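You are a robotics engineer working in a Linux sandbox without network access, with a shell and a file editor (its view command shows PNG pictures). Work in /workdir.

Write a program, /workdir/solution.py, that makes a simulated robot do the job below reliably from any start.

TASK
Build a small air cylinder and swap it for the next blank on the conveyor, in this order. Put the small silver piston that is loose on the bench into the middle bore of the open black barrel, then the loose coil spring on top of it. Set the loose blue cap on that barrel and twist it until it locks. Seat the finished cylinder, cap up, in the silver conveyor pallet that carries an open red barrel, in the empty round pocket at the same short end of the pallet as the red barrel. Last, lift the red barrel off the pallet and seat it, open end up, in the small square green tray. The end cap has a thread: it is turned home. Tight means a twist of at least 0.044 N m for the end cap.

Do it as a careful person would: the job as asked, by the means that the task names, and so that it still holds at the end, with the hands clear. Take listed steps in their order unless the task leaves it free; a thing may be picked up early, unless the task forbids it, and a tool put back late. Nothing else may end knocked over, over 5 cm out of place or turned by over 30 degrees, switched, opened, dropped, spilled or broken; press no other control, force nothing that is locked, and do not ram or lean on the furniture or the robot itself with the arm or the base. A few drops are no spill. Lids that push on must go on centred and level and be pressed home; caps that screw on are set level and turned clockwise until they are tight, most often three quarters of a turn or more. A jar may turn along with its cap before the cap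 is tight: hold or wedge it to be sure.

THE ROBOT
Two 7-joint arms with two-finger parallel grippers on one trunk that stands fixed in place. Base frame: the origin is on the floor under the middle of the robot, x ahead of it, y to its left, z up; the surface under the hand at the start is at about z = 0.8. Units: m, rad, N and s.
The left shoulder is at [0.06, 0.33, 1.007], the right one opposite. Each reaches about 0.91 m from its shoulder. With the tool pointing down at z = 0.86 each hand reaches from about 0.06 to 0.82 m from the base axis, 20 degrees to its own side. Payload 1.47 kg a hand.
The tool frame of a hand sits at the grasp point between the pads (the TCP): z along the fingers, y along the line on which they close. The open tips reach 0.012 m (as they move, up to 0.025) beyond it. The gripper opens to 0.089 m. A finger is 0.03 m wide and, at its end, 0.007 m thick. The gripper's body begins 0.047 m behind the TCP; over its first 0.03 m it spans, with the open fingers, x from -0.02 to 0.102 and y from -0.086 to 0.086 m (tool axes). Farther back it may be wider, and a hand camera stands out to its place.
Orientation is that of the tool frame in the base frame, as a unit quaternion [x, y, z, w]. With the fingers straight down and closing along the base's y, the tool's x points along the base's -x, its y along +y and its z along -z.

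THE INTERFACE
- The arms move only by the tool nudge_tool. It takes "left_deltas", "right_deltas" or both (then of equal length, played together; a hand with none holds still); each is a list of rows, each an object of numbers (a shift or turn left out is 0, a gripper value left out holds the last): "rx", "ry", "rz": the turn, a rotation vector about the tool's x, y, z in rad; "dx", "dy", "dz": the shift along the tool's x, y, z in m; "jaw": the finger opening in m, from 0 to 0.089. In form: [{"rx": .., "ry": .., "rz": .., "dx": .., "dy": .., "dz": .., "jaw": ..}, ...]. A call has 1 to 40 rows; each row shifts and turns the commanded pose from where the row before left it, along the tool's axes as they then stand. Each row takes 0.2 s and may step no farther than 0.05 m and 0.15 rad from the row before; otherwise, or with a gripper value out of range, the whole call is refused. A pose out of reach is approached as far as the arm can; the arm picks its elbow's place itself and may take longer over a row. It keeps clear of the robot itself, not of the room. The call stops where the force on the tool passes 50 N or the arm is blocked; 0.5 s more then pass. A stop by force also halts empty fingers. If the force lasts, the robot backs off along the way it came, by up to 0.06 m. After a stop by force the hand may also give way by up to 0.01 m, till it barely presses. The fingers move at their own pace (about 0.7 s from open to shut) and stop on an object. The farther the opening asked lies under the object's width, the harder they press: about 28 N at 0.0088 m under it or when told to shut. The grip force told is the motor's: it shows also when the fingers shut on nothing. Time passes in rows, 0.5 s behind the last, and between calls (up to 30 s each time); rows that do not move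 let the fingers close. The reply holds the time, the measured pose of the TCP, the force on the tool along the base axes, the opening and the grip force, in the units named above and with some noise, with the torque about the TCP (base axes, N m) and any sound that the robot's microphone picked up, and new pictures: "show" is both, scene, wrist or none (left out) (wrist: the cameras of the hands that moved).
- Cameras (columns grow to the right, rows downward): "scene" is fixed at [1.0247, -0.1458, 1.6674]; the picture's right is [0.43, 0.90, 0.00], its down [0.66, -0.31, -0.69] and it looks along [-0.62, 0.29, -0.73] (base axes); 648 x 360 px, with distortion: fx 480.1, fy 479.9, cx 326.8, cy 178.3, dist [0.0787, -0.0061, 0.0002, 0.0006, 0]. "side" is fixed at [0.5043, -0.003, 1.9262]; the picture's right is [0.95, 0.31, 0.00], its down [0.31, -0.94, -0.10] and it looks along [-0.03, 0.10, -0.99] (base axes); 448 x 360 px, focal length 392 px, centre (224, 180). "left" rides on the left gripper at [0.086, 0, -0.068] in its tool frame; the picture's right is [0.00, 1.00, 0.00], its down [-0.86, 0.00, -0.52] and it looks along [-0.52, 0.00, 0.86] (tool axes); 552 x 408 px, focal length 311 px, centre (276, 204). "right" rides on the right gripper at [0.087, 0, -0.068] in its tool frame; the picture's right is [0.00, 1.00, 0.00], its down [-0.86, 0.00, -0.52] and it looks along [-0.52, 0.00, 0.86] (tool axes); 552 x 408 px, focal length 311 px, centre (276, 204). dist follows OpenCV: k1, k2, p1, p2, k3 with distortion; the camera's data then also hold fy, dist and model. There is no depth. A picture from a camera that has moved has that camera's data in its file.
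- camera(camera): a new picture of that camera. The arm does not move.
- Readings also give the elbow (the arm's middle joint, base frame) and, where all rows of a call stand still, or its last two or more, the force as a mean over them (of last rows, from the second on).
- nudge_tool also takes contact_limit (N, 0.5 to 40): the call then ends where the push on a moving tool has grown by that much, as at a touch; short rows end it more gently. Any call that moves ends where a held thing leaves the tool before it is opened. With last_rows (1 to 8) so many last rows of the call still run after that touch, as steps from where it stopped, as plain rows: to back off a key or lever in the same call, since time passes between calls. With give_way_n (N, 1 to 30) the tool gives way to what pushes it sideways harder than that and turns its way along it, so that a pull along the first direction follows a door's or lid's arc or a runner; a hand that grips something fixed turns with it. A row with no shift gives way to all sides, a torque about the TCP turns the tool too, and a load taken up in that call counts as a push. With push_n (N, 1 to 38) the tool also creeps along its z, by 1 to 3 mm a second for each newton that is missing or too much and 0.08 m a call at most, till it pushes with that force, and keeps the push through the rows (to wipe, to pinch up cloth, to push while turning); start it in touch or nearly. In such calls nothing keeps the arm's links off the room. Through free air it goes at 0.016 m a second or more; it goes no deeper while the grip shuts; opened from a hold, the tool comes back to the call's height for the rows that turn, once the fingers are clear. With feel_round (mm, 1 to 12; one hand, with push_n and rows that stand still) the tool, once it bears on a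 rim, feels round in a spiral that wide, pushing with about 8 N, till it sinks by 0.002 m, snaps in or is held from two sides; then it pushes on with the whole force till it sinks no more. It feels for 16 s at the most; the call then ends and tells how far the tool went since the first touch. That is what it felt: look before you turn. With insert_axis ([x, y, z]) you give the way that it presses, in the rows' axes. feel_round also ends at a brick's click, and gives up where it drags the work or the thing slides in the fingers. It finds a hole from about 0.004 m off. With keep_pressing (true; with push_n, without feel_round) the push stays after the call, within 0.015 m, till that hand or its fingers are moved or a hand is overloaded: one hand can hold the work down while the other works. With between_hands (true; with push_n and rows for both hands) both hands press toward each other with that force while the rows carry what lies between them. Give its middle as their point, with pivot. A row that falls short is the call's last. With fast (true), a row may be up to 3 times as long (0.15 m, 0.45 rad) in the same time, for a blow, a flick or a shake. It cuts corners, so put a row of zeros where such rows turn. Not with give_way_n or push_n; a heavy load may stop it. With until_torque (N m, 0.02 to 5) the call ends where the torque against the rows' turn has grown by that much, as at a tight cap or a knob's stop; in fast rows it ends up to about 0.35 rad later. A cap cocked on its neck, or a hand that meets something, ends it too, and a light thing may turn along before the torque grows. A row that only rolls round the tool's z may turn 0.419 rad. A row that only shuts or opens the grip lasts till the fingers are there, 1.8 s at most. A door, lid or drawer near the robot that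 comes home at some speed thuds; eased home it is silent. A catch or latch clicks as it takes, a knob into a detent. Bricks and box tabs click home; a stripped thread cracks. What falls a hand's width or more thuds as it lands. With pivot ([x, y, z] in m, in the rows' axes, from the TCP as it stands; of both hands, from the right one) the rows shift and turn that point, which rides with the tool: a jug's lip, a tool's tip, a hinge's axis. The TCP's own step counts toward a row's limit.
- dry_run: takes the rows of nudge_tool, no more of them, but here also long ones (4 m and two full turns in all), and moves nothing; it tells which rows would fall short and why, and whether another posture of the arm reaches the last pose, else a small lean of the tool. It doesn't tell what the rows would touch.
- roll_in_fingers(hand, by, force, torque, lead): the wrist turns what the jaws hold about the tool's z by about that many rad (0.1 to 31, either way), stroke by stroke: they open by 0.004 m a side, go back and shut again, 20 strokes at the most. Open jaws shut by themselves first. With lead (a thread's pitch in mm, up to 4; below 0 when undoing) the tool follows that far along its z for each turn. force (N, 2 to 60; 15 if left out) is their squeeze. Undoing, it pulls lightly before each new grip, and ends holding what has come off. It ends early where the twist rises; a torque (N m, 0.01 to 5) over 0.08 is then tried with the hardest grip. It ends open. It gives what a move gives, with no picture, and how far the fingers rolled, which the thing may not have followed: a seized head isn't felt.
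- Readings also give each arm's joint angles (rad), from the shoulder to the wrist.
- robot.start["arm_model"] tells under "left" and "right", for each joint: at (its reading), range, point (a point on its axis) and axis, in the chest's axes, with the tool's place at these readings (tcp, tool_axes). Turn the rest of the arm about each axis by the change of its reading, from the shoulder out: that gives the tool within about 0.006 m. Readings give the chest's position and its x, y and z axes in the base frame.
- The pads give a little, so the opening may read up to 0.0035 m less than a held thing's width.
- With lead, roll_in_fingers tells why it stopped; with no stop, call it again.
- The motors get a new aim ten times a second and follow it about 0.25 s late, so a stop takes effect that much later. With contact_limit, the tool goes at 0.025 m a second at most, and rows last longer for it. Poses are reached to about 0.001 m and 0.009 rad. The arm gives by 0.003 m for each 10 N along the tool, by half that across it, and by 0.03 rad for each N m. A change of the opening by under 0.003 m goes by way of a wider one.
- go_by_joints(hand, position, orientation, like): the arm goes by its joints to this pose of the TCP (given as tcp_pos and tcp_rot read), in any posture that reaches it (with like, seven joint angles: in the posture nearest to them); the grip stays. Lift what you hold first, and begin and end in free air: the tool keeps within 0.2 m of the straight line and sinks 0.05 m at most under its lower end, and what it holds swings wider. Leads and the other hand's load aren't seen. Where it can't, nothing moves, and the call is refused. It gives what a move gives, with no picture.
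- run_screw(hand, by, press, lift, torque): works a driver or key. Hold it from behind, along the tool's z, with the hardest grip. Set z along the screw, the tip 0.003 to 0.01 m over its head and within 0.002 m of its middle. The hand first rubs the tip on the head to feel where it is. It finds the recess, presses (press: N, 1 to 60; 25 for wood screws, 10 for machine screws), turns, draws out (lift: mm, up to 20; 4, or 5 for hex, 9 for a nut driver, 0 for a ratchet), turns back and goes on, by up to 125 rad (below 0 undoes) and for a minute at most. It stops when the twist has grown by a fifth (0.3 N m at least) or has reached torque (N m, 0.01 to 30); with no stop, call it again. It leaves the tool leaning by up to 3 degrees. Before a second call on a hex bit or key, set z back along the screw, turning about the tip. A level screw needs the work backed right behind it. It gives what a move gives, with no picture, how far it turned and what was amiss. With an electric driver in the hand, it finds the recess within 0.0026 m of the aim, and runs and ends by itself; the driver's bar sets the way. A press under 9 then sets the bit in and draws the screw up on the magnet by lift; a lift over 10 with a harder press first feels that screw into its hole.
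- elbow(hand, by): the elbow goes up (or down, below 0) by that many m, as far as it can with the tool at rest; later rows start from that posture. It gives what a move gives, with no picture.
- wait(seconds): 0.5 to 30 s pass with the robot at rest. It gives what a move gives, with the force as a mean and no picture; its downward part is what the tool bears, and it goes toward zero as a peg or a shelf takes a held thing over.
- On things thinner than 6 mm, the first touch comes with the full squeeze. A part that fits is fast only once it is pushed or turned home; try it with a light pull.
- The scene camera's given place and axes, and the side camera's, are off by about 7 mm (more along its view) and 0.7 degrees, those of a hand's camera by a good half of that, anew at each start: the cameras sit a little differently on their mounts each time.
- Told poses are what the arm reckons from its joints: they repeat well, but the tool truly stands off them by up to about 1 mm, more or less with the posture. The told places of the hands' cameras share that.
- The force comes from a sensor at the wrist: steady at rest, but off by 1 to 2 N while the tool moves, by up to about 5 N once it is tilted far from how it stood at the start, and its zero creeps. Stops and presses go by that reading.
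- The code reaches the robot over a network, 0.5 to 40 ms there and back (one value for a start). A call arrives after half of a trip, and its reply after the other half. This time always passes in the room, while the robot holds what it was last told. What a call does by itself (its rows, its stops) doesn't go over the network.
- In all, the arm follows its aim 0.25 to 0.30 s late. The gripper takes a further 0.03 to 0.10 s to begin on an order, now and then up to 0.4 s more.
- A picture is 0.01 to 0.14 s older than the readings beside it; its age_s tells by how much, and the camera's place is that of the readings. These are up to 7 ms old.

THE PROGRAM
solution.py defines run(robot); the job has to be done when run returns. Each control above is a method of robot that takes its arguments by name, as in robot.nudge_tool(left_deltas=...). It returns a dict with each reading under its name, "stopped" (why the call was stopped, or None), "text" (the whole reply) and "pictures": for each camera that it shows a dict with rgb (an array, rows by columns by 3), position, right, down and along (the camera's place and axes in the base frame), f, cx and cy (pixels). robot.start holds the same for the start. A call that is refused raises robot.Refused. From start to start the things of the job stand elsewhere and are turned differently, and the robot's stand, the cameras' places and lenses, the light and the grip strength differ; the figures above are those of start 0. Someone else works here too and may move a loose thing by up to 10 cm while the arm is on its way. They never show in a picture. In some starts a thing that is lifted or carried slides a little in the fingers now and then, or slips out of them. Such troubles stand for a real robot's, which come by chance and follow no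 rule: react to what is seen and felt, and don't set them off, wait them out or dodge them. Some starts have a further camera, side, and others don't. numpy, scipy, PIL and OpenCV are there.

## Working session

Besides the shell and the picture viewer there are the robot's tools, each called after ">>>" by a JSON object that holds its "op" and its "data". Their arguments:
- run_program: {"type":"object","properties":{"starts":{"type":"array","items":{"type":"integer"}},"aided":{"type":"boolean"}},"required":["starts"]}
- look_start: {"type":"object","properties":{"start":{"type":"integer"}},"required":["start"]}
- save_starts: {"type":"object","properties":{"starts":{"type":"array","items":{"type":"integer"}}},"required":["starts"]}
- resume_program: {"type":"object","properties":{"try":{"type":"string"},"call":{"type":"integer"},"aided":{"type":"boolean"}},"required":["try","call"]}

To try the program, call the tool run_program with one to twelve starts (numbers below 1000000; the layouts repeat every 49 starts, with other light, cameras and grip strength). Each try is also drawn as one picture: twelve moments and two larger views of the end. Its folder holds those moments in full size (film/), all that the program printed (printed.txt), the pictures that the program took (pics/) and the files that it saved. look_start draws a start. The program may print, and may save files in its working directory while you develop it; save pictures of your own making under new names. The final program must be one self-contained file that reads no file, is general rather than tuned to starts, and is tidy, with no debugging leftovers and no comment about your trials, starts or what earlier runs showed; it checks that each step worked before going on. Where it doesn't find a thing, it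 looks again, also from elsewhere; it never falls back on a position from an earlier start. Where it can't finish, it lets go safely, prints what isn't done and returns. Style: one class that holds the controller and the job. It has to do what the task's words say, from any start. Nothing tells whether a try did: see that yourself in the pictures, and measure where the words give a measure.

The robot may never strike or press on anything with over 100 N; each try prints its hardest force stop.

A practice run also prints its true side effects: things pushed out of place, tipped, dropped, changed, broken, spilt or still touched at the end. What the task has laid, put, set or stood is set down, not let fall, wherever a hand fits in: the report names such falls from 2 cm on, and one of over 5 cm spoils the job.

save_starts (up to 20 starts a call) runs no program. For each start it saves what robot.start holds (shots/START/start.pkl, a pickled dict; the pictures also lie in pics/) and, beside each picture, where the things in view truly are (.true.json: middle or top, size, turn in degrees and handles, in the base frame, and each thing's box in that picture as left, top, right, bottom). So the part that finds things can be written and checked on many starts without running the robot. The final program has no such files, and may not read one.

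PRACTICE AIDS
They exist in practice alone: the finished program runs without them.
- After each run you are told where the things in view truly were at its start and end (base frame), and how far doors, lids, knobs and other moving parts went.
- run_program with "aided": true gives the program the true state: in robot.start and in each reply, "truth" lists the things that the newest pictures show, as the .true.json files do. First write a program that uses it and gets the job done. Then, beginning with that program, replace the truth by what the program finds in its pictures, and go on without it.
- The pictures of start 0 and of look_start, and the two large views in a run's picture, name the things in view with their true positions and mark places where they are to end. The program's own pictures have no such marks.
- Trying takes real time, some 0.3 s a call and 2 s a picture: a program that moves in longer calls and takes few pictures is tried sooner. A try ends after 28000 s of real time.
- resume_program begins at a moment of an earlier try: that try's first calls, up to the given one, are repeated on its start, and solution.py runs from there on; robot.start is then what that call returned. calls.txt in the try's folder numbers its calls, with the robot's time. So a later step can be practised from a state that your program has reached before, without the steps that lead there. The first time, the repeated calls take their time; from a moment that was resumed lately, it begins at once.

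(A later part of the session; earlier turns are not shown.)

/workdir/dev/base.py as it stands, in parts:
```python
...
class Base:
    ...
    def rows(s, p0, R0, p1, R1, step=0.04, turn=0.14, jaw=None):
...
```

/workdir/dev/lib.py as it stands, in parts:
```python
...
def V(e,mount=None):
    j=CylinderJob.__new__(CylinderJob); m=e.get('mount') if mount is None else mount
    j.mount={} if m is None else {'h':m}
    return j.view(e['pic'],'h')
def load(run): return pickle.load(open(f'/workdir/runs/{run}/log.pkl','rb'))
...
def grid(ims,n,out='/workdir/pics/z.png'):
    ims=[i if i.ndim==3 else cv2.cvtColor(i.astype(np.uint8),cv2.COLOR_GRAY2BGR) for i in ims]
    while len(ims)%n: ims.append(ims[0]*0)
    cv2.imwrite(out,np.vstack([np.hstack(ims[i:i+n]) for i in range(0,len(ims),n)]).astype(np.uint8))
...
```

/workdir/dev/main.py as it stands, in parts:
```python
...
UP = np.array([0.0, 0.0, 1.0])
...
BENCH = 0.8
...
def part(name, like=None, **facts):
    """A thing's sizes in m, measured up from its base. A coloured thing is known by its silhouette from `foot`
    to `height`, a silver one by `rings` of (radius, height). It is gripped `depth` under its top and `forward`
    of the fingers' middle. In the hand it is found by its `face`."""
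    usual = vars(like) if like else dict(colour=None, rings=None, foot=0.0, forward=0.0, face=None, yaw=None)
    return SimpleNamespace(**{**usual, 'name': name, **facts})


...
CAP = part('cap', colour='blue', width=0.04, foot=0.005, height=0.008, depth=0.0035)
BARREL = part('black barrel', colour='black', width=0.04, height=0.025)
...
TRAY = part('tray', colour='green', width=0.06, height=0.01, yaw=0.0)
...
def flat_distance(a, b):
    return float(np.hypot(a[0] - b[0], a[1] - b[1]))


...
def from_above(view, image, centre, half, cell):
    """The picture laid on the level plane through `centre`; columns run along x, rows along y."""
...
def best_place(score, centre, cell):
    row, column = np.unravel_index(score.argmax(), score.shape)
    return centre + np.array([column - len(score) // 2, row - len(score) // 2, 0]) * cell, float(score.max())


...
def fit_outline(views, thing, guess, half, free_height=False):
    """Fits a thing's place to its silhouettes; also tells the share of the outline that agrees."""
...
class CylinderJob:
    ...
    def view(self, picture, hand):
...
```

View /workdir/pics/b.png

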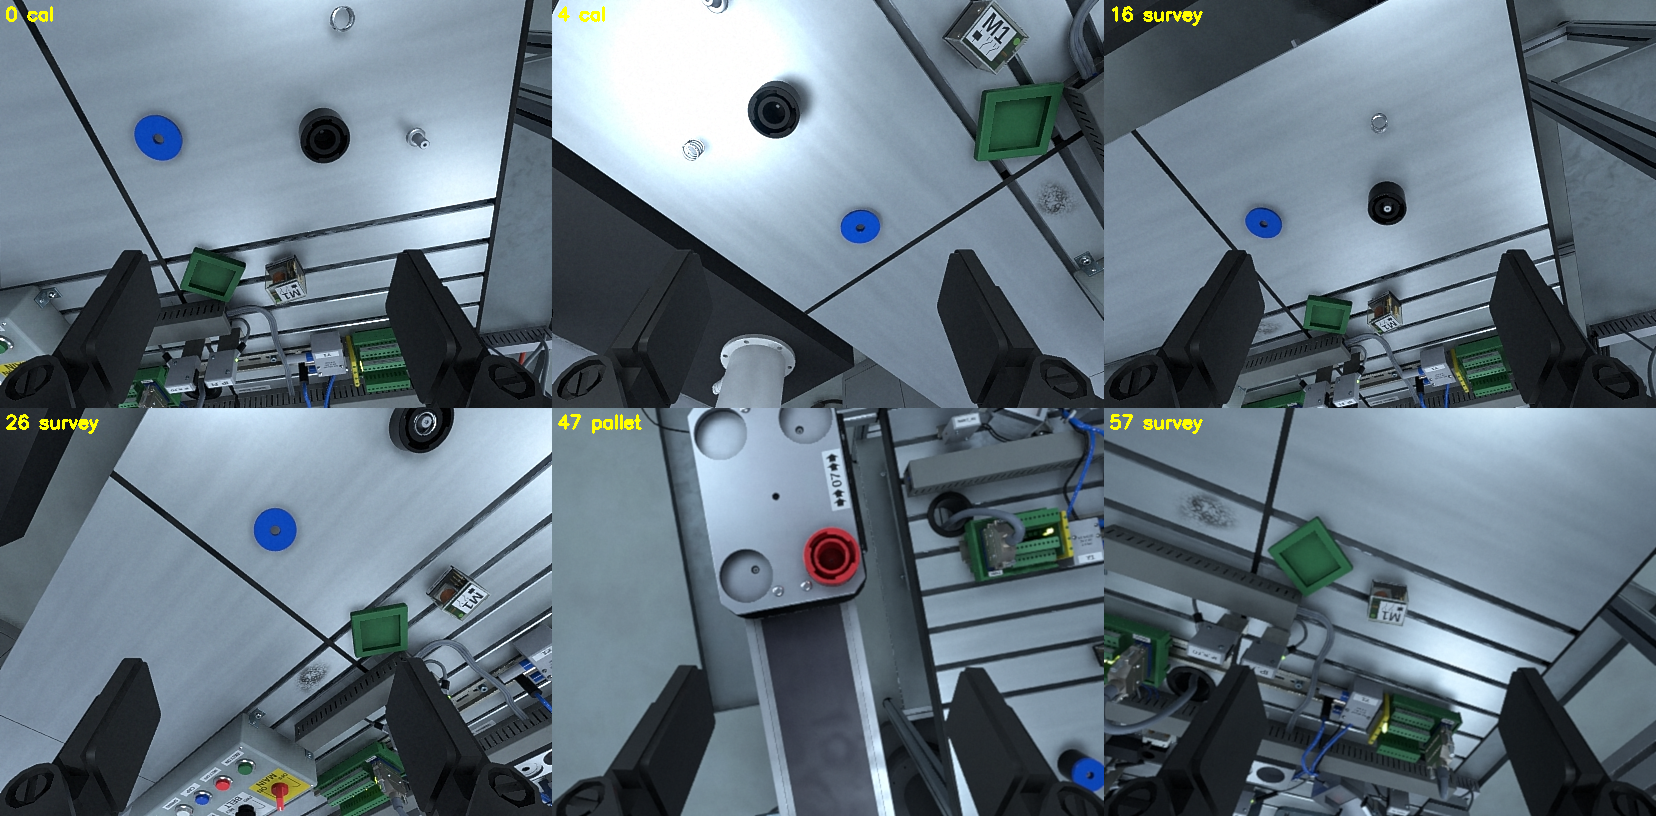

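View /workdir/pics/a.png

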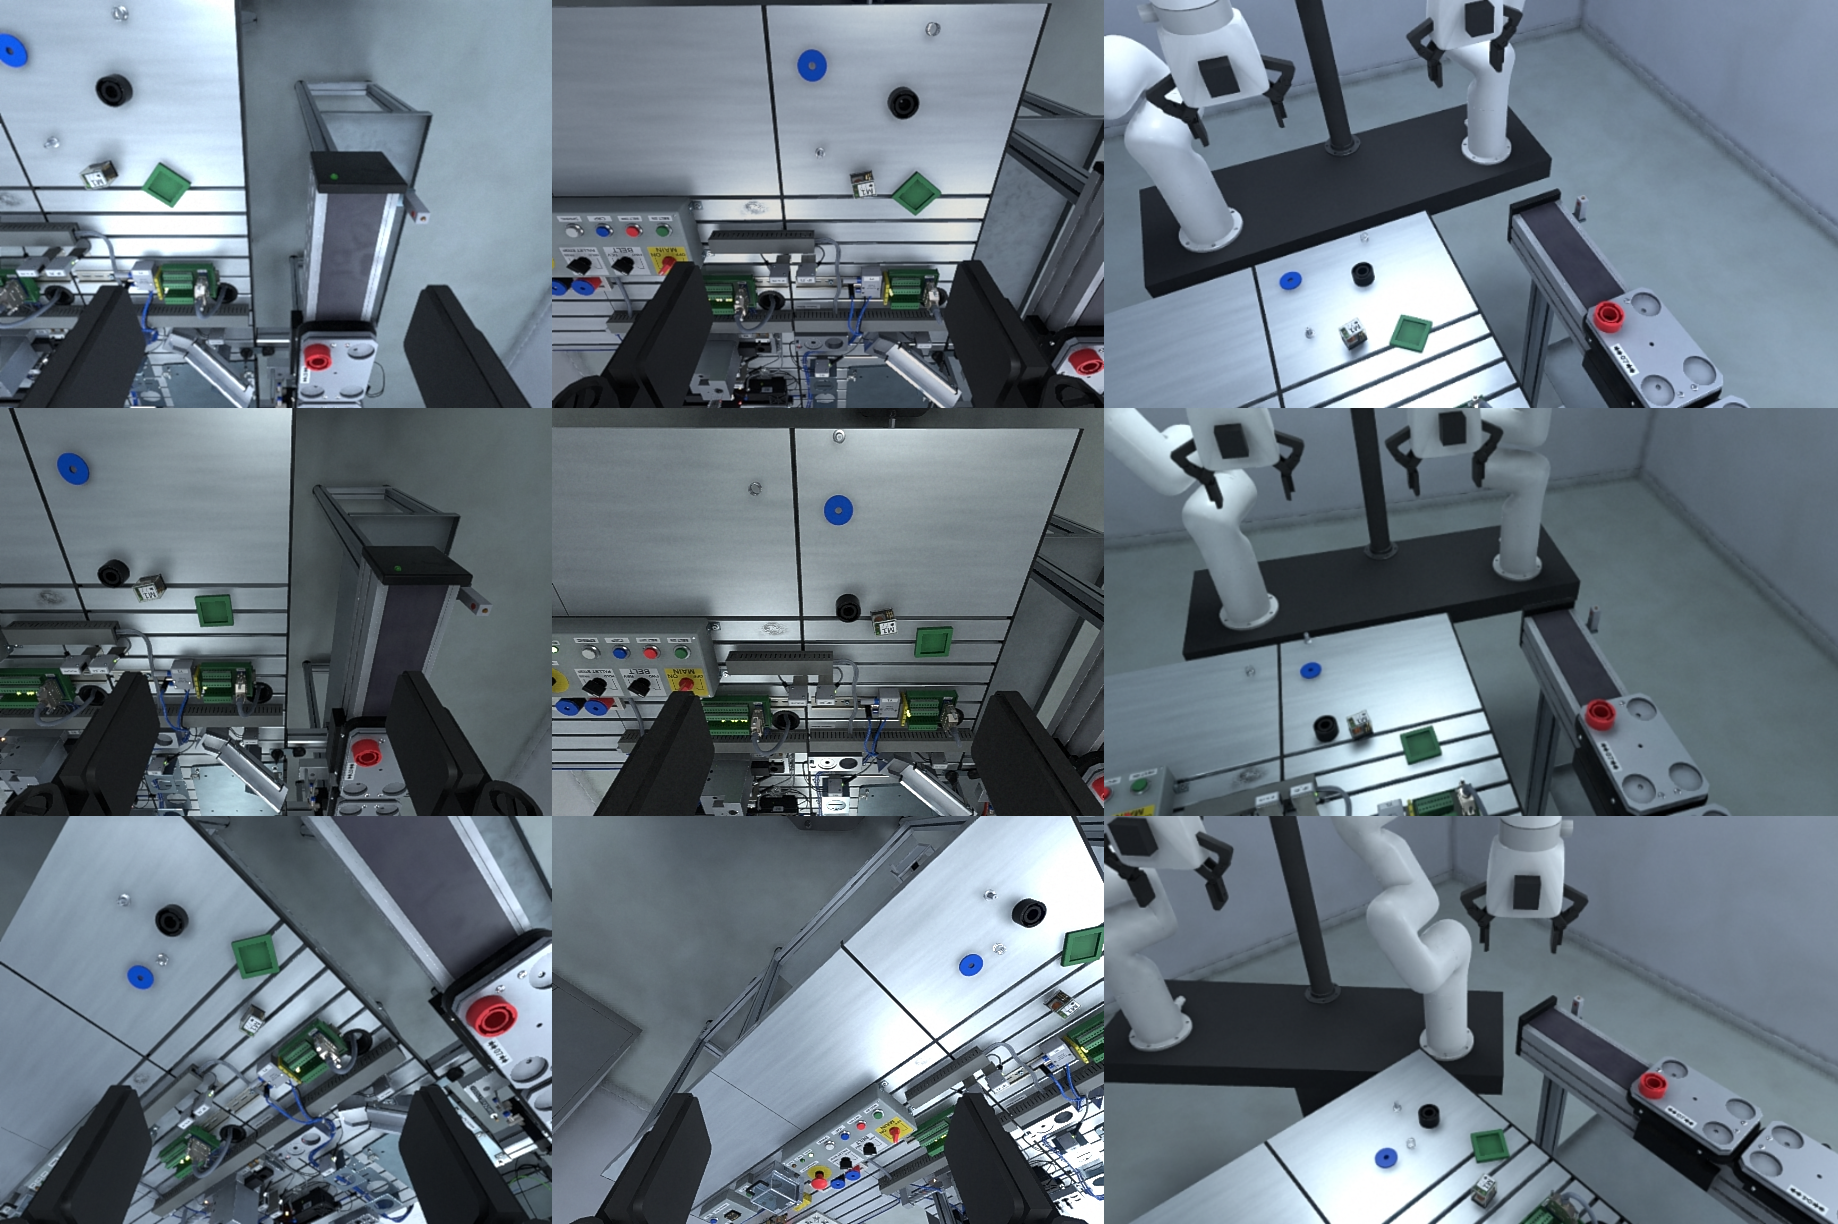

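```bash
cd /workdir; cat > dev/f1.py <<'E'
exec(open('/workdir/dev/lib.py').read())
def coloured(view, colour):
    r, g, b = np.moveaxis(cv2.GaussianBlur(view.rgb, (0, 0), 1.0) + 4, 2, 0)
    if colour == 'black':
        return r < 0.4 * cv2.medianBlur(r.clip(0,255).astype(np.uint8), int(0.12 * view.f / (view.origin[2] - BENCH)) // 2 * 2 + 1 if view.origin[2]>1.0 else 201)
    return {'blue': (b > 1.7 * r) & (b > 1.3 * g), 'red': r > 1.5 * np.maximum(g, b), 'green': g > 1.15 * np.maximum(r, b)}[colour]

def ring_mean(image, inner, outer, cell):
    n = int(outer / cell) + 1
    r = np.hypot(*np.mgrid[-n:n + 1, -n:n + 1]) * cell
    kernel = ((r >= inner) & (r <= outer)).astype(np.float32)
    return cv2.filter2D(image, -1, kernel / kernel.sum())

def peaks(score, centre, cell, least, apart):
    score = np.nan_to_num(score); out=[]
    for _ in range(8):
        place, best = best_place(score, centre, cell)
        if best < least: break
        out.append((best, place))
        row, column = np.unravel_index(score.argmax(), score.shape)
        cv2.circle(score, (int(column), int(row)), int(apart / cell), 0, -1)
    return out

MID=np.array([0.45,0.1,0.8])
def colour_spots(view, thing, z=BENCH):
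    cell=0.002; R=thing.width/2
    centre=np.r_[MID[:2],z]
    flat = from_above(view, coloured(view, thing.colour).astype(np.float32), centre + (thing.foot + thing.height) / 2 * UP, 0.7, cell)
    score = ring_mean(np.nan_to_num(flat), 0.35*R, 0.9 * R, cell) - ring_mean(np.nan_to_num(flat,nan=0.5), 1.5 * R, 2.2 * R, cell)
    return peaks(score, centre, cell, 0.4, 2*R)

def start_views(s):
    d=pickle.load(open(f'/workdir/shots/{s}/start.pkl','rb'))
    T={}
    for f in glob.glob(f'/workdir/shots/{s}/pics/*.true.json'):
        for t in json.load(open(f))['things']: T[t['name']]=t
    out={}
    for c,p in d['pictures'].items():
        p=dict(p)
        if p.get('dist') is not None:
            K=np.array([[p['f'],0,p['cx']],[0,p.get('fy',p['f']),p['cy']],[0,0,1]]); p['rgb']=cv2.undistort(p['rgb'],K,np.array(p['dist']))
        out[c]=V({'pic':p})
    return out,{k:np.array(t.get('centre') or t['top']) for k,t in T.items()}
if __name__=='__main__':
  for thing,name in ((BARREL,'narrow-bore barrel'),(CAP,'end cap'),(TRAY,'green sample tray')):
    print(name)
    for s in range(49):
        vs,T=start_views(s); line=[]
        for c in ('left','right'):
            for sc,p in colour_spots(vs[c],thing)[:3]:
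                if thing is TRAY:
                    q,sh=max((fit_outline([vs[c]],part('t',TRAY,yaw=y),p,0.005) for y in np.radians(np.arange(0,90,10))),key=lambda r:r[1])
                else: q,sh=fit_outline([vs[c]],thing,p,0.006)
                d=flat_distance(q,T[name]) if name in T else -1
                line.append(f"{c[0]} {sc:.2f}/{sh:.2f}"+(f" OK{d*1000:.0f}" if 0<=d<0.03 else f" ({q[0]:.2f},{q[1]:.2f})"))
        print(s,' | '.join(line))
E
time python3 dev/f1.py > /tmp/f1.txt; head -50 /tmp/f1.txt | cut -c1-170
```

```text
narrow-bore barrel
0 l 1.00/1.00 OK8 | l 0.88/0.33 (0.49,0.32) | l 0.83/0.62 (0.52,-0.04) | r 1.00/1.00 OK1 | r 0.99/1.00 (0.32,-0.20) | r 0.91/0.20 (0.69,0.10)
1 l 0.99/1.00 OK5 | l 0.95/0.68 (0.42,-0.20) | l 0.91/0.37 (0.73,0.40) | r 1.00/1.00 OK8 | r 0.98/0.82 (0.43,-0.20) | r 0.85/0.44 (0.78,-0.34)
2 l 1.00/1.00 OK9 | l 0.98/0.40 (0.38,-0.18) | l 0.87/0.46 (0.48,0.30) | r 1.00/1.00 OK4 | r 0.99/0.89 (0.38,-0.20) | r 0.91/0.17 (0.69,0.11)
3 l 1.00/1.00 OK4 | l 0.99/0.36 (0.47,-0.10) | l 0.89/0.37 (1.08,-0.39) | r 1.00/1.00 OK6 | r 0.98/0.89 (0.48,-0.11) | r 0.87/0.50 (0.82,-0.30)
4 l 1.00/0.57 (0.35,-0.20) | l 1.00/0.90 OK6 | l 0.90/0.51 (0.57,-0.03) | r 1.00/0.85 (0.35,-0.19) | r 0.97/0.94 OK8 | r 0.89/0.40 (0.78,-0.30)
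5 l 0.99/0.94 OK13 | l 0.99/0.15 (0.67,-0.17) | l 0.97/0.55 (0.39,-0.24) | r 1.00/0.98 OK7 | r 1.00/0.83 (0.39,-0.24) | r 0.86/0.35 (0.77,-0.34)
6 l 1.00/1.00 OK6 | l 0.96/0.61 (0.51,0.24) | l 0.88/0.37 (0.66,0.06) | r 1.00/1.00 OK4 | r 0.98/0.31 (0.62,0.33) | r 0.88/0.48 (0.99,-0.37)
7 l 0.99/1.00 OK5 | l 0.98/0.55 (0.39,-0.25) | l 0.91/0.63 (0.81,-0.01) | r 0.99/1.00 OK7 | r 0.95/0.90 (0.40,-0.24) | r 0.86/0.56 (0.59,-0.07)
8 l 0.99/1.00 OK1 | l 0.94/0.38 (1.12,0.63) | l 0.94/0.31 (0.47,-0.20) | r 0.99/1.00 OK2 | r 0.92/0.88 (0.47,-0.20) | r 0.89/0.49 (0.54,-0.07)
9 l 1.00/1.00 OK1 | l 0.99/0.57 (0.47,-0.19) | l 0.81/0.45 (0.88,0.35) | r 1.00/0.99 OK8 | r 0.99/0.77 (0.46,-0.21) | r 0.96/0.42 (0.72,0.13)
10 l 1.00/1.00 OK4 | l 1.00/0.48 (0.43,-0.07) | l 0.95/0.12 (0.69,-0.09) | r 1.00/1.00 OK4 | r 1.00/0.81 (0.43,-0.07) | r 0.96/0.40 (0.75,0.19)
11 l 1.00/1.00 OK4 | l 0.98/0.48 (0.46,-0.24) | l 0.79/0.64 (0.76,-0.00) | r 1.00/1.00 OK6 | r 0.96/0.31 (0.66,0.09) | r 0.96/0.83 (0.46,-0.25)
12 l 1.00/1.00 OK11 | l 0.91/0.56 (0.57,0.03) | l 0.89/0.49 (0.48,0.29) | r 1.00/1.00 OK10 | r 0.99/0.81 (0.36,-0.20) | r 0.85/0.45 (0.79,-0.30)
13 l 0.99/1.00 OK13 | l 0.99/0.38 (0.74,-0.12) | l 0.97/0.55 (0.42,-0.18) | r 1.00/1.00 OK6 | r 0.99/0.86 (0.43,-0.20) | r 0.95/0.24 (0.75,0.13)
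14 l 1.00/1.00 OK2 | l 0.98/0.55 (0.33,-0.20) | l 0.95/0.49 (0.54,0.04) | r 1.00/1.00 OK2 | r 0.99/0.99 (0.33,-0.20) | r 0.94/0.51 (1.16,0.41)
15 l 1.00/1.00 OK2 | l 0.97/0.54 (0.43,-0.16) | l 0.95/0.35 (1.16,-0.45) | r 1.00/1.00 OK11 | r 0.99/0.82 (0.42,-0.16) | r 0.97/0.23 (0.69,0.15)
16 l 1.00/1.00 OK3 | l 0.99/0.52 (0.42,0.26) | l 0.95/0.46 (0.38,0.43) | r 1.00/1.00 OK6 | r 0.99/0.50 (0.43,0.25) | r 0.86/0.58 (1.07,0.04)
17 l 1.00/0.98 OK9 | l 0.98/0.35 (0.42,-0.16) | l 0.87/0.49 (0.49,-0.18) | r 1.00/1.00 OK1 | r 0.93/0.87 (0.43,-0.17) | r 0.91/0.62 (0.50,-0.19)
18 l 1.00/1.00 OK10 | l 0.91/0.36 (0.38,-0.24) | l 0.89/0.19 (0.76,-0.19) | r 1.00/1.00 OK9 | r 0.99/0.82 (0.38,-0.26) | r 0.85/0.40 (0.83,-0.36)
19 l 1.00/1.00 OK7 | l 0.96/0.45 (0.43,-0.18) | l 0.91/0.32 (0.48,0.26) | r 1.00/1.00 OK6 | r 0.99/0.83 (0.43,-0.19) | r 0.81/0.51 (0.58,-0.03)
20 l 1.00/1.00 OK5 | l 0.98/0.54 (0.37,-0.24) | l 0.89/0.00 (0.78,0.38) | r 1.00/1.00 OK4 | r 0.98/0.83 (0.37,-0.25) | r 0.85/0.52 (0.77,-0.35)
21 l 1.00/1.00 OK2 | l 0.97/0.86 (0.40,0.13) | l 0.87/0.35 (0.67,-0.03) | r 1.00/1.00 OK6 | r 0.98/0.56 (0.40,0.12) | r 0.92/0.42 (0.94,0.49)
22 l 1.00/1.00 OK2 | l 0.97/0.54 (0.46,-0.19) | l 0.89/0.46 (0.51,-0.08) | r 1.00/1.00 OK1 | r 0.99/0.82 (0.46,-0.20) | r 0.98/0.40 (0.73,0.15)
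23 l 1.00/0.39 (0.43,-0.11) | l 0.91/0.49 (1.17,0.19) | l 0.90/0.14 (0.76,0.43) | r 0.98/0.82 (0.42,-0.11) | r 0.94/0.31 (0.51,-0.12) | r 0.82/0.40 (0.65,-0.57)
24 l 1.00/1.00 OK6 | l 0.99/0.30 (0.32,-0.19) | l 0.98/0.32 (1.16,-0.44) | r 1.00/1.00 OK4 | r 0.97/0.98 (0.33,-0.20) | r 0.93/0.37 (1.15,0.33)
25 l 1.00/1.00 OK6 | l 0.99/0.61 (0.42,0.15) | l 0.89/0.14 (0.67,0.03) | r 1.00/1.00 OK6 | r 0.99/0.48 (0.43,0.15) | r 0.89/0.32 (0.67,-0.19)
26 l 1.00/1.00 OK2 | l 0.97/0.64 (0.31,-0.14) | l 0.92/0.60 (0.56,0.07) | r 1.00/1.00 OK2 | r 0.99/0.14 (0.76,0.20) | r 0.98/1.00 (0.31,-0.15)
27 l 1.00/1.00 OK5 | l 0.91/0.65 (0.31,-0.20) | l 0.80/0.38 (1.09,0.55) | r 0.99/1.00 OK3 | r 0.98/0.93 (0.31,-0.20) | r 0.83/0.49 (0.78,-0.31)
28 l 1.00/1.00 OK6 | l 0.90/0.00 (0.75,0.41) | l 0.89/0.55 (0.57,-0.03) | r 1.00/1.00 OK2 | r 0.99/0.86 (0.37,-0.25) | r 0.86/0.42 (1.10,0.33)
29 l 1.00/0.99 OK6 | l 1.00/0.51 (0.43,-0.17) | l 0.91/0.43 (0.51,0.04) | r 1.00/1.00 OK4 | r 0.99/0.81 (0.43,-0.16) | r 0.89/0.50 (0.51,0.05)
30 l 1.00/1.00 OK3 | l 0.99/0.64 (0.39,-0.20) | l 0.78/0.65 (0.76,0.05) | r 1.00/1.00 OK12 | r 0.99/0.81 (0.38,-0.21) | r 0.87/0.65 (0.50,-0.06)
31 l 1.00/1.00 OK4 | l 0.97/0.50 (0.48,-0.10) | l 0.88/0.60 (0.63,0.05) | r 1.00/1.00 OK8 | r 0.92/0.85 (0.48,-0.11) | r 0.87/0.44 (0.83,-0.25)
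32 l 1.00/1.00 OK11 | l 0.85/0.29 (0.51,0.32) | l 0.84/0.35 (0.72,0.47) | r 1.00/1.00 OK2 | r 0.98/0.88 (0.35,-0.20) | r 0.83/0.42 (0.66,-0.57)
33 l 1.00/1.00 OK5 | l 1.00/0.45 (0.32,-0.20) | l 0.82/0.57 (0.77,-0.30) | r 1.00/1.00 OK6 | r 0.98/1.00 (0.32,-0.20) | r 0.91/0.39 (0.79,0.11)
34 l 1.00/0.99 OK4 | l 0.97/0.52 (0.43,-0.12) | l 0.91/0.27 (0.67,-0.06) | r 1.00/1.00 OK6 | r 0.97/0.86 (0.42,-0.13) | r 0.91/0.25 (0.72,0.22)
35 l 1.00/0.98 OK4 | l 0.98/0.33 (0.43,0.08) | l 0.92/0.54 (1.04,0.68) | r 1.00/1.00 OK6 | r 0.99/0.56 (0.42,0.07) | r 0.91/0.31 (0.64,-0.24)
36 l 1.00/1.00 OK3 | l 1.00/0.39 (0.32,-0.25) | l 0.90/0.35 (0.72,0.38) | r 1.00/1.00 OK8 | r 0.99/0.29 (0.75,0.11) | r 0.97/1.00 (0.33,-0.24)
37 l 1.00/1.00 OK10 | l 0.98/0.51 (0.39,-0.14) | l 0.89/0.20 (0.76,-0.13) | r 1.00/1.00 OK2 | r 0.96/0.39 (0.69,-0.46) | r 0.95/0.92 (0.38,-0.15)
38 l 1.00/0.49 (0.43,-0.22) | l 0.99/1.00 OK4 | l 0.96/0.52 (1.16,-0.49) | r 1.00/1.00 OK7 | r 0.95/0.87 (0.43,-0.22) | r 0.93/0.43 (0.74,0.08)
39 l 0.99/1.00 OK4 | l 0.98/0.51 (0.47,-0.16) | l 0.87/0.55 (0.58,-0.16) | r 0.99/1.00 OK3 | r 0.98/0.85 (0.47,-0.16) | r 0.87/0.56 (0.58,-0.17)
40 l 1.00/0.89 OK5 | l 0.97/0.48 (0.42,-0.16) | l 0.93/0.46 (0.48,0.29) | r 0.98/0.96 OK5 | r 0.93/0.94 (0.43,-0.16) | r 0.80/0.35 (0.73,0.19)
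41 l 1.00/1.00 OK2 | l 0.98/0.86 (0.36,-0.15) | l 0.81/0.35 (0.51,0.40) | r 1.00/1.00 OK3 | r 0.99/0.30 (0.78,0.18) | r 0.97/1.00 (0.35,-0.15)
42 l 1.00/1.00 OK1 | l 0.97/0.55 (0.43,-0.09) | l 0.89/0.24 (0.72,0.46) | r 1.00/1.00 OK9 | r 0.97/0.92 (0.43,-0.09) | r 0.91/0.45 (0.75,0.15)
43 l 1.00/0.99 OK5 | l 1.00/0.37 (0.43,-0.16) | l 0.90/0.36 (0.53,0.04) | r 1.00/1.00 OK4 | r 0.97/0.89 (0.42,-0.16) | r 0.94/0.33 (0.72,0.16)
44 l 1.00/0.96 OK4 | l 0.99/0.44 (0.39,-0.24) | l 0.90/0.39 (0.56,-0.01) | r 1.00/1.00 OK8 | r 0.99/0.86 (0.39,-0.24) | r 0.90/0.24 (0.68,0.13)
45 l 1.00/0.99 OK10 | l 0.90/0.55 (1.04,0.66) | l 0.80/0.56 (0.77,0.30) | r 1.00/1.00 OK6 | r 0.98/0.86 (0.40,0.04) | r 0.83/0.71 (1.06,0.69)
46 l 1.00/1.00 OK1 | l 0.98/0.62 (0.43,-0.14) | l 0.89/0.49 (0.51,-0.00) | r 1.00/1.00 OK9 | r 0.97/0.82 (0.42,-0.15) | r 0.87/0.19 (0.72,0.19)
47 l 1.00/1.00 OK9 | l 0.91/0.45 (0.55,0.03) | l 0.89/0.42 (1.16,0.20) | r 1.00/1.00 OK2 | r 0.99/0.17 (0.75,0.15) | r 0.99/1.00 (0.30,-0.20)
48 l 1.00/1.00 OK4 | l 0.97/0.61 (0.47,-0.14) | l 0.96/0.40 (1.15,-0.32) | r 1.00/1.00 OK6 | r 0.99/0.80 (0.47,-0.15) | r 0.88/0.33 (0.82,0.25)
real	1m8.578s
user	1m8.676s
sys	0m0.495s
```

```bash
cd /workdir; python3 - <<'E'
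s=open('dev/f1.py').read()
a=s.index('def coloured'); b=s.index('def ring_mean')
s=s[:a]+'''def coloured(view, colour):
    r, g, b = np.moveaxis(cv2.GaussianBlur(view.rgb, (0, 0), 1.0) + 6, 2, 0)
    black = np.maximum(g, b) < 0.33 * np.percentile(g, 85)
    return {'black': black, 'blue': (b > 1.7 * r) & (b > 1.3 * g), 'red': r > 1.5 * np.maximum(g, b), 'green': g > 1.15 * np.maximum(r, b)}[colour]

def corners(view):
    return np.sqrt(np.abs(cv2.cornerMinEigenVal(view.shade, 5)))

'''+s[b:]
s=s.replace("    return peaks(score","""    busy = from_above(view, (corners(view) > 0.012).astype(np.float32), centre, 0.7, cell)
    score *= 1 - ring_mean(np.nan_to_num(busy, nan=0.3), 1.7 * R, 1.7 * R + 0.03, cell)
    return peaks(score""")
s=s.replace("        print(s,' | '.join(line))","        if line: print(s,' | '.join(line))").replace("for c in ('left','right'):","for c in ('left','right','scene'):")
open('dev/f1.py','w').write(s)
E
cat > dev/t.py <<'E'
__name__='x'
exec(open('/workdir/dev/f1.py').read())
ims=[]
for s in (0,4,16,23):
    vs,T=start_views(s); v=vs['right']
    ims+= [v.rgb[:,:,::-1], np.clip(corners(v)/0.024*255,0,255), coloured(v,'black')*255.]
grid(ims,3)
E
python3 dev/t.py
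```

```text
(no output)
```

View /workdir/pics/z.png

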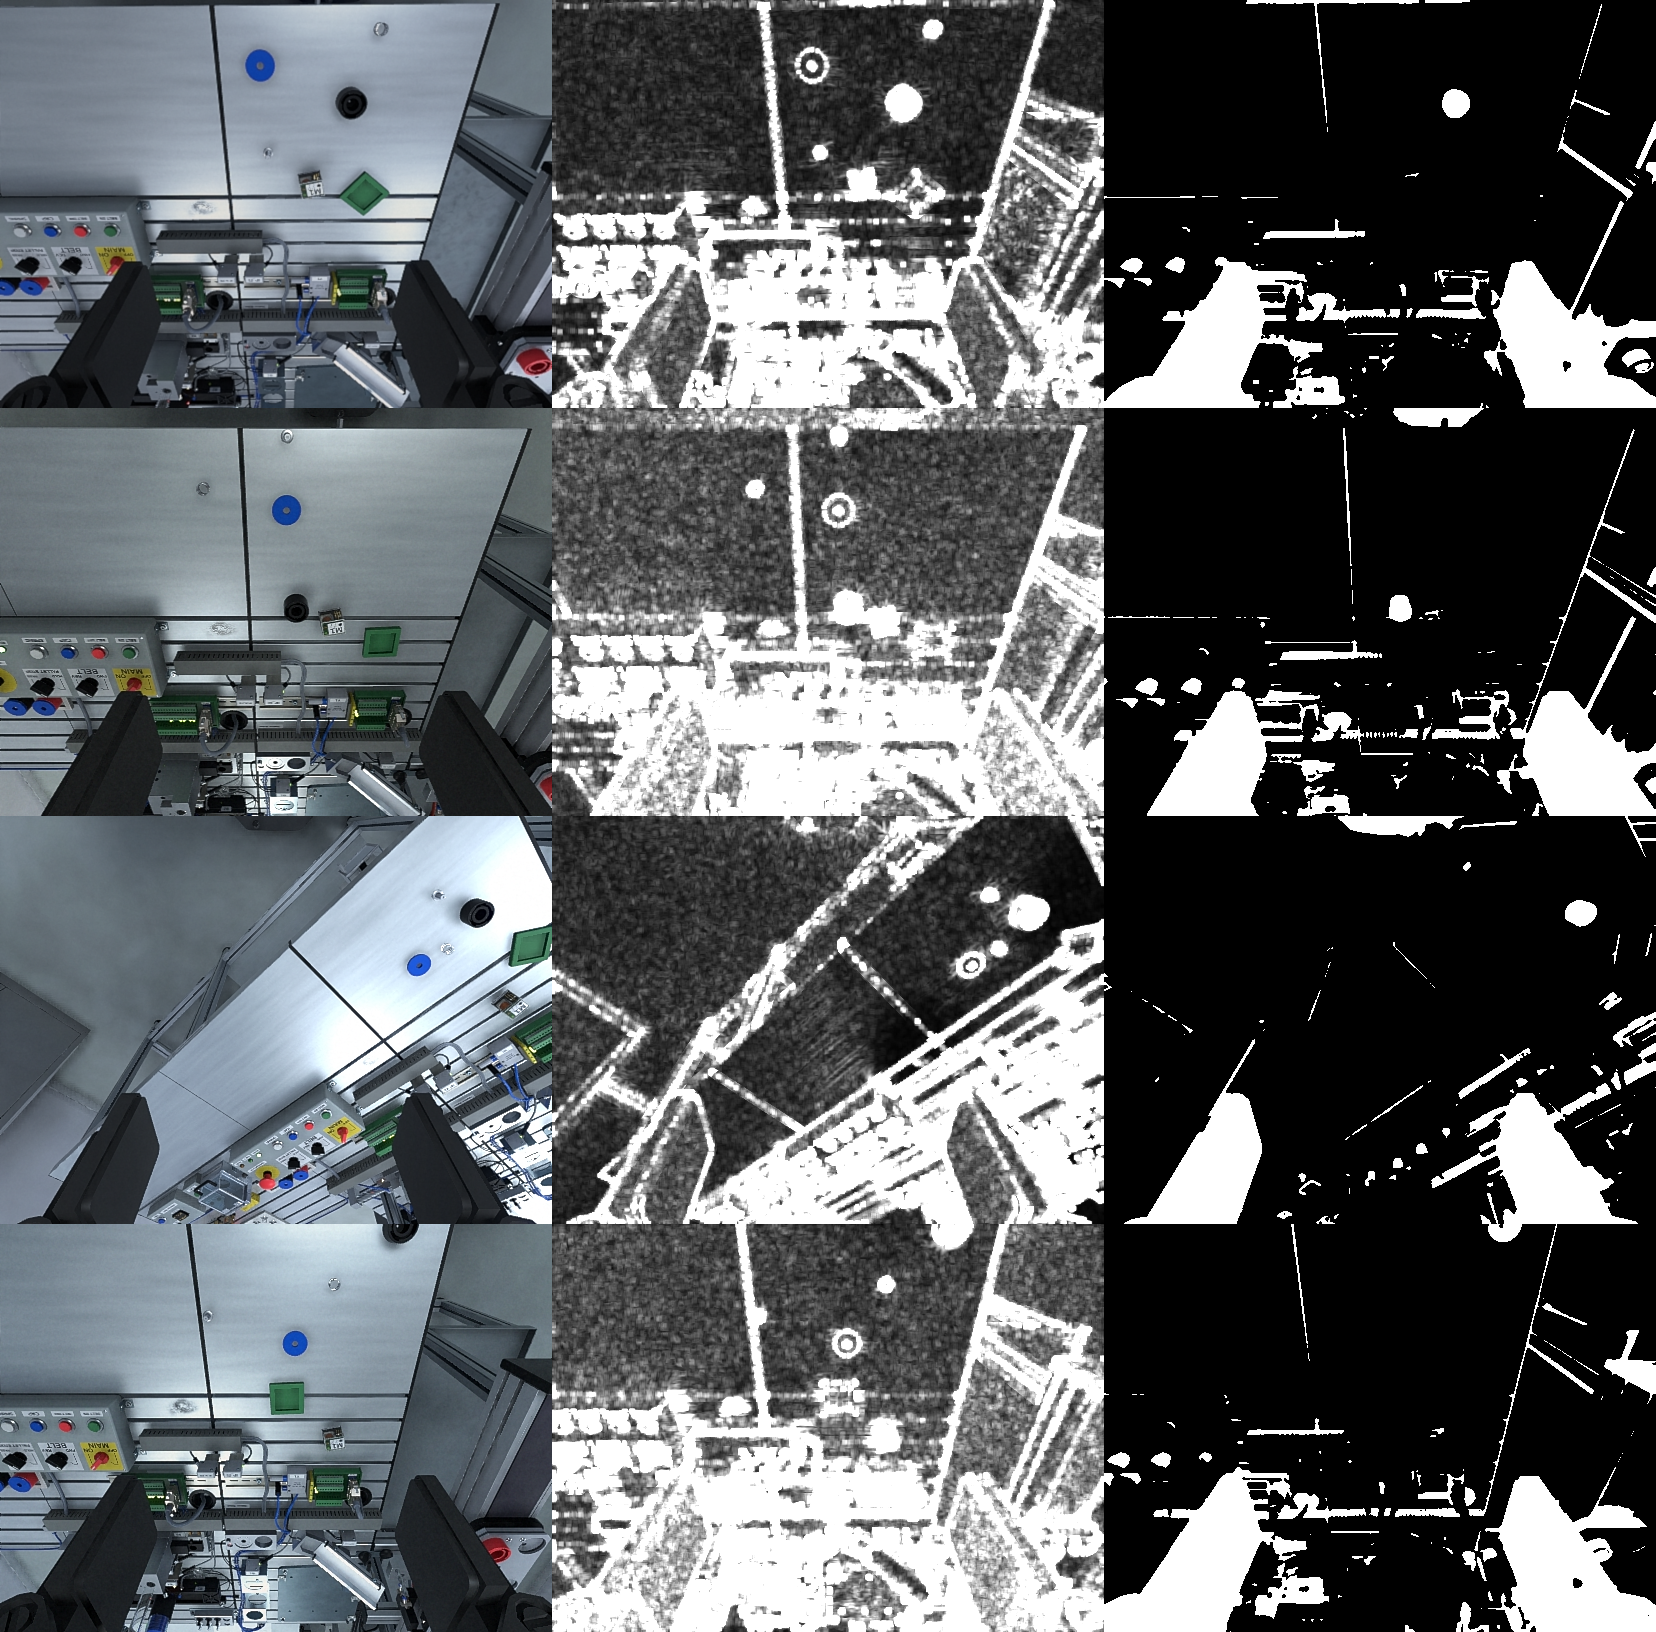

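```bash
cd /workdir; python3 - <<'E'
s=open('dev/f1.py').read()
s=s.replace("    return np.sqrt(np.abs(cv2.cornerMinEigenVal(view.shade, 5)))","""    c = np.abs(cv2.cornerMinEigenVal(view.shade, 5))
    return c / (c + 0.022 ** 2 + 6 * np.percentile(c, 15))""")
s=s.replace("(corners(view) > 0.012).astype(np.float32)","corners(view)")
s=s[:s.index("if __name__")]
open('dev/f1.py','w').write(s)
E
cat > dev/t.py <<'E'
exec(open('/workdir/dev/f1.py').read())
import sys
ALL=[start_views(s) for s in range(49)]
for thing,name in ((BARREL,'narrow-bore barrel'),(CAP,'end cap'),(TRAY,'green sample tray')):
    print(name); rows=[]
    for s,(vs,T) in enumerate(ALL):
        C=[]
        for c in ('left','right','scene'):
            for sc,p in colour_spots(vs[c],thing)[:3]:
                if thing is TRAY:
                    q,sh=max((fit_outline([vs[c]],part('t',TRAY,yaw=y),p,0.005) for y in np.radians(np.arange(0,90,15))),key=lambda r:r[1])
                else: q,sh=fit_outline([vs[c]],thing,p,0.006)
                C.append((sc*sh,sc,sh,c[0],q))
        C.sort(key=lambda r:-r[0])
        t=T.get(name,C[0][4])
        ok=[r for r in C if flat_distance(r[4],t)<0.04]; bad=[r for r in C if flat_distance(r[4],t)>=0.04]
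        rows.append((s,ok,bad))
    f=lambda r:f"{r[3]} {r[1]:.2f}*{r[2]:.2f}"
    for s,ok,bad in sorted(rows,key=lambda r:r[1][0][0] if r[1] else 0)[:5]: print('  weakest',s,[f(r) for r in ok])
    for s,ok,bad in sorted(rows,key=lambda r:-r[2][0][0] if r[2] else 0)[:6]: print('  false',s,[f(r)+str(r[4][:2]) for r in bad[:2]])
E
time python3 dev/t.py
```

```text
narrow-bore barrel
  weakest 23 ['s 0.60*0.92', 's 0.56*0.92', 'l 0.64*0.67']
  weakest 4 ['r 0.76*0.94', 'l 0.74*0.90', 's 0.61*1.00']
  weakest 40 ['r 0.81*0.96', 'l 0.84*0.89', 's 0.61*1.00']
  weakest 5 ['r 0.81*0.98', 'l 0.76*0.94', 's 0.57*1.00']
  weakest 39 ['l 0.85*1.00', 'r 0.85*1.00', 's 0.72*1.00']
  false 25 ['s 0.52*0.79[0.18 0.28]', 's 0.49*0.51[-0.02  0.84]']
  false 20 ['s 0.71*0.56[0.34 0.15]', 'l 0.46*0.40[0.48 0.17]']
  false 46 ['s 0.53*0.68[0.06 0.75]', 'r 0.48*0.62[0.85 0.42]']
  false 43 ['s 0.55*0.65[0.09 0.6 ]', 'l 0.50*0.32[0.78 0.46]']
  false 21 ['s 0.47*0.76[0.03 0.29]', 's 0.50*0.50[-0.02  0.81]']
  false 3 ['s 0.62*0.57[ 0.02 -0.28]', 's 0.55*0.43[0.34 0.16]']
end cap
  weakest 8 ['r 0.79*1.00', 's 0.73*1.00', 'l 0.71*1.00']
  weakest 19 ['r 0.86*1.00', 'l 0.86*1.00', 's 0.86*1.00']
  weakest 9 ['r 0.86*1.00', 'l 0.86*1.00', 's 0.79*1.00']
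  weakest 18 ['r 0.88*1.00', 's 0.82*1.00', 'l 0.82*1.00']
  weakest 44 ['l 0.89*1.00', 'r 0.85*1.00', 's 0.82*1.00']
  false 35 ['r 0.40*0.64[0.32 0.28]']
  false 0 ['l 0.41*0.57[ 0.91 -0.15]']
  false 13 ['s 0.40*0.53[0.44 0.17]']
  false 1 []
  false 2 []
  false 3 []
green sample tray
  weakest 2 ['l 0.56*0.81', 'r 0.59*0.76', 's 0.45*0.93']
  weakest 35 ['l 0.79*0.57', 's 0.45*0.97', 'r 0.40*0.32']
  weakest 21 ['s 0.59*0.81', 'r 0.63*0.74', 'l 0.76*0.61']
  weakest 27 ['l 0.60*0.86', 'r 0.63*0.78']
  weakest 9 ['r 0.85*0.67', 'l 0.85*0.65', 's 0.75*0.64']
  false 9 ['s 0.42*0.72[ 0.7  -0.06]', 's 0.43*0.51[ 0.71 -0.46]']
  false 41 ['l 0.47*0.62[ 0.78 -0.39]', 's 0.42*0.56[0.71 0.01]']
  false 19 ['l 0.41*0.67[ 0.72 -0.09]']
  false 36 ['s 0.45*0.60[ 0.71 -0.08]']
  false 20 ['s 0.44*0.57[ 0.72 -0.09]']
  false 11 ['s 0.47*0.53[ 0.71 -0.09]']
real	0m52.923s
user	0m52.105s
sys	0m2.371s
```

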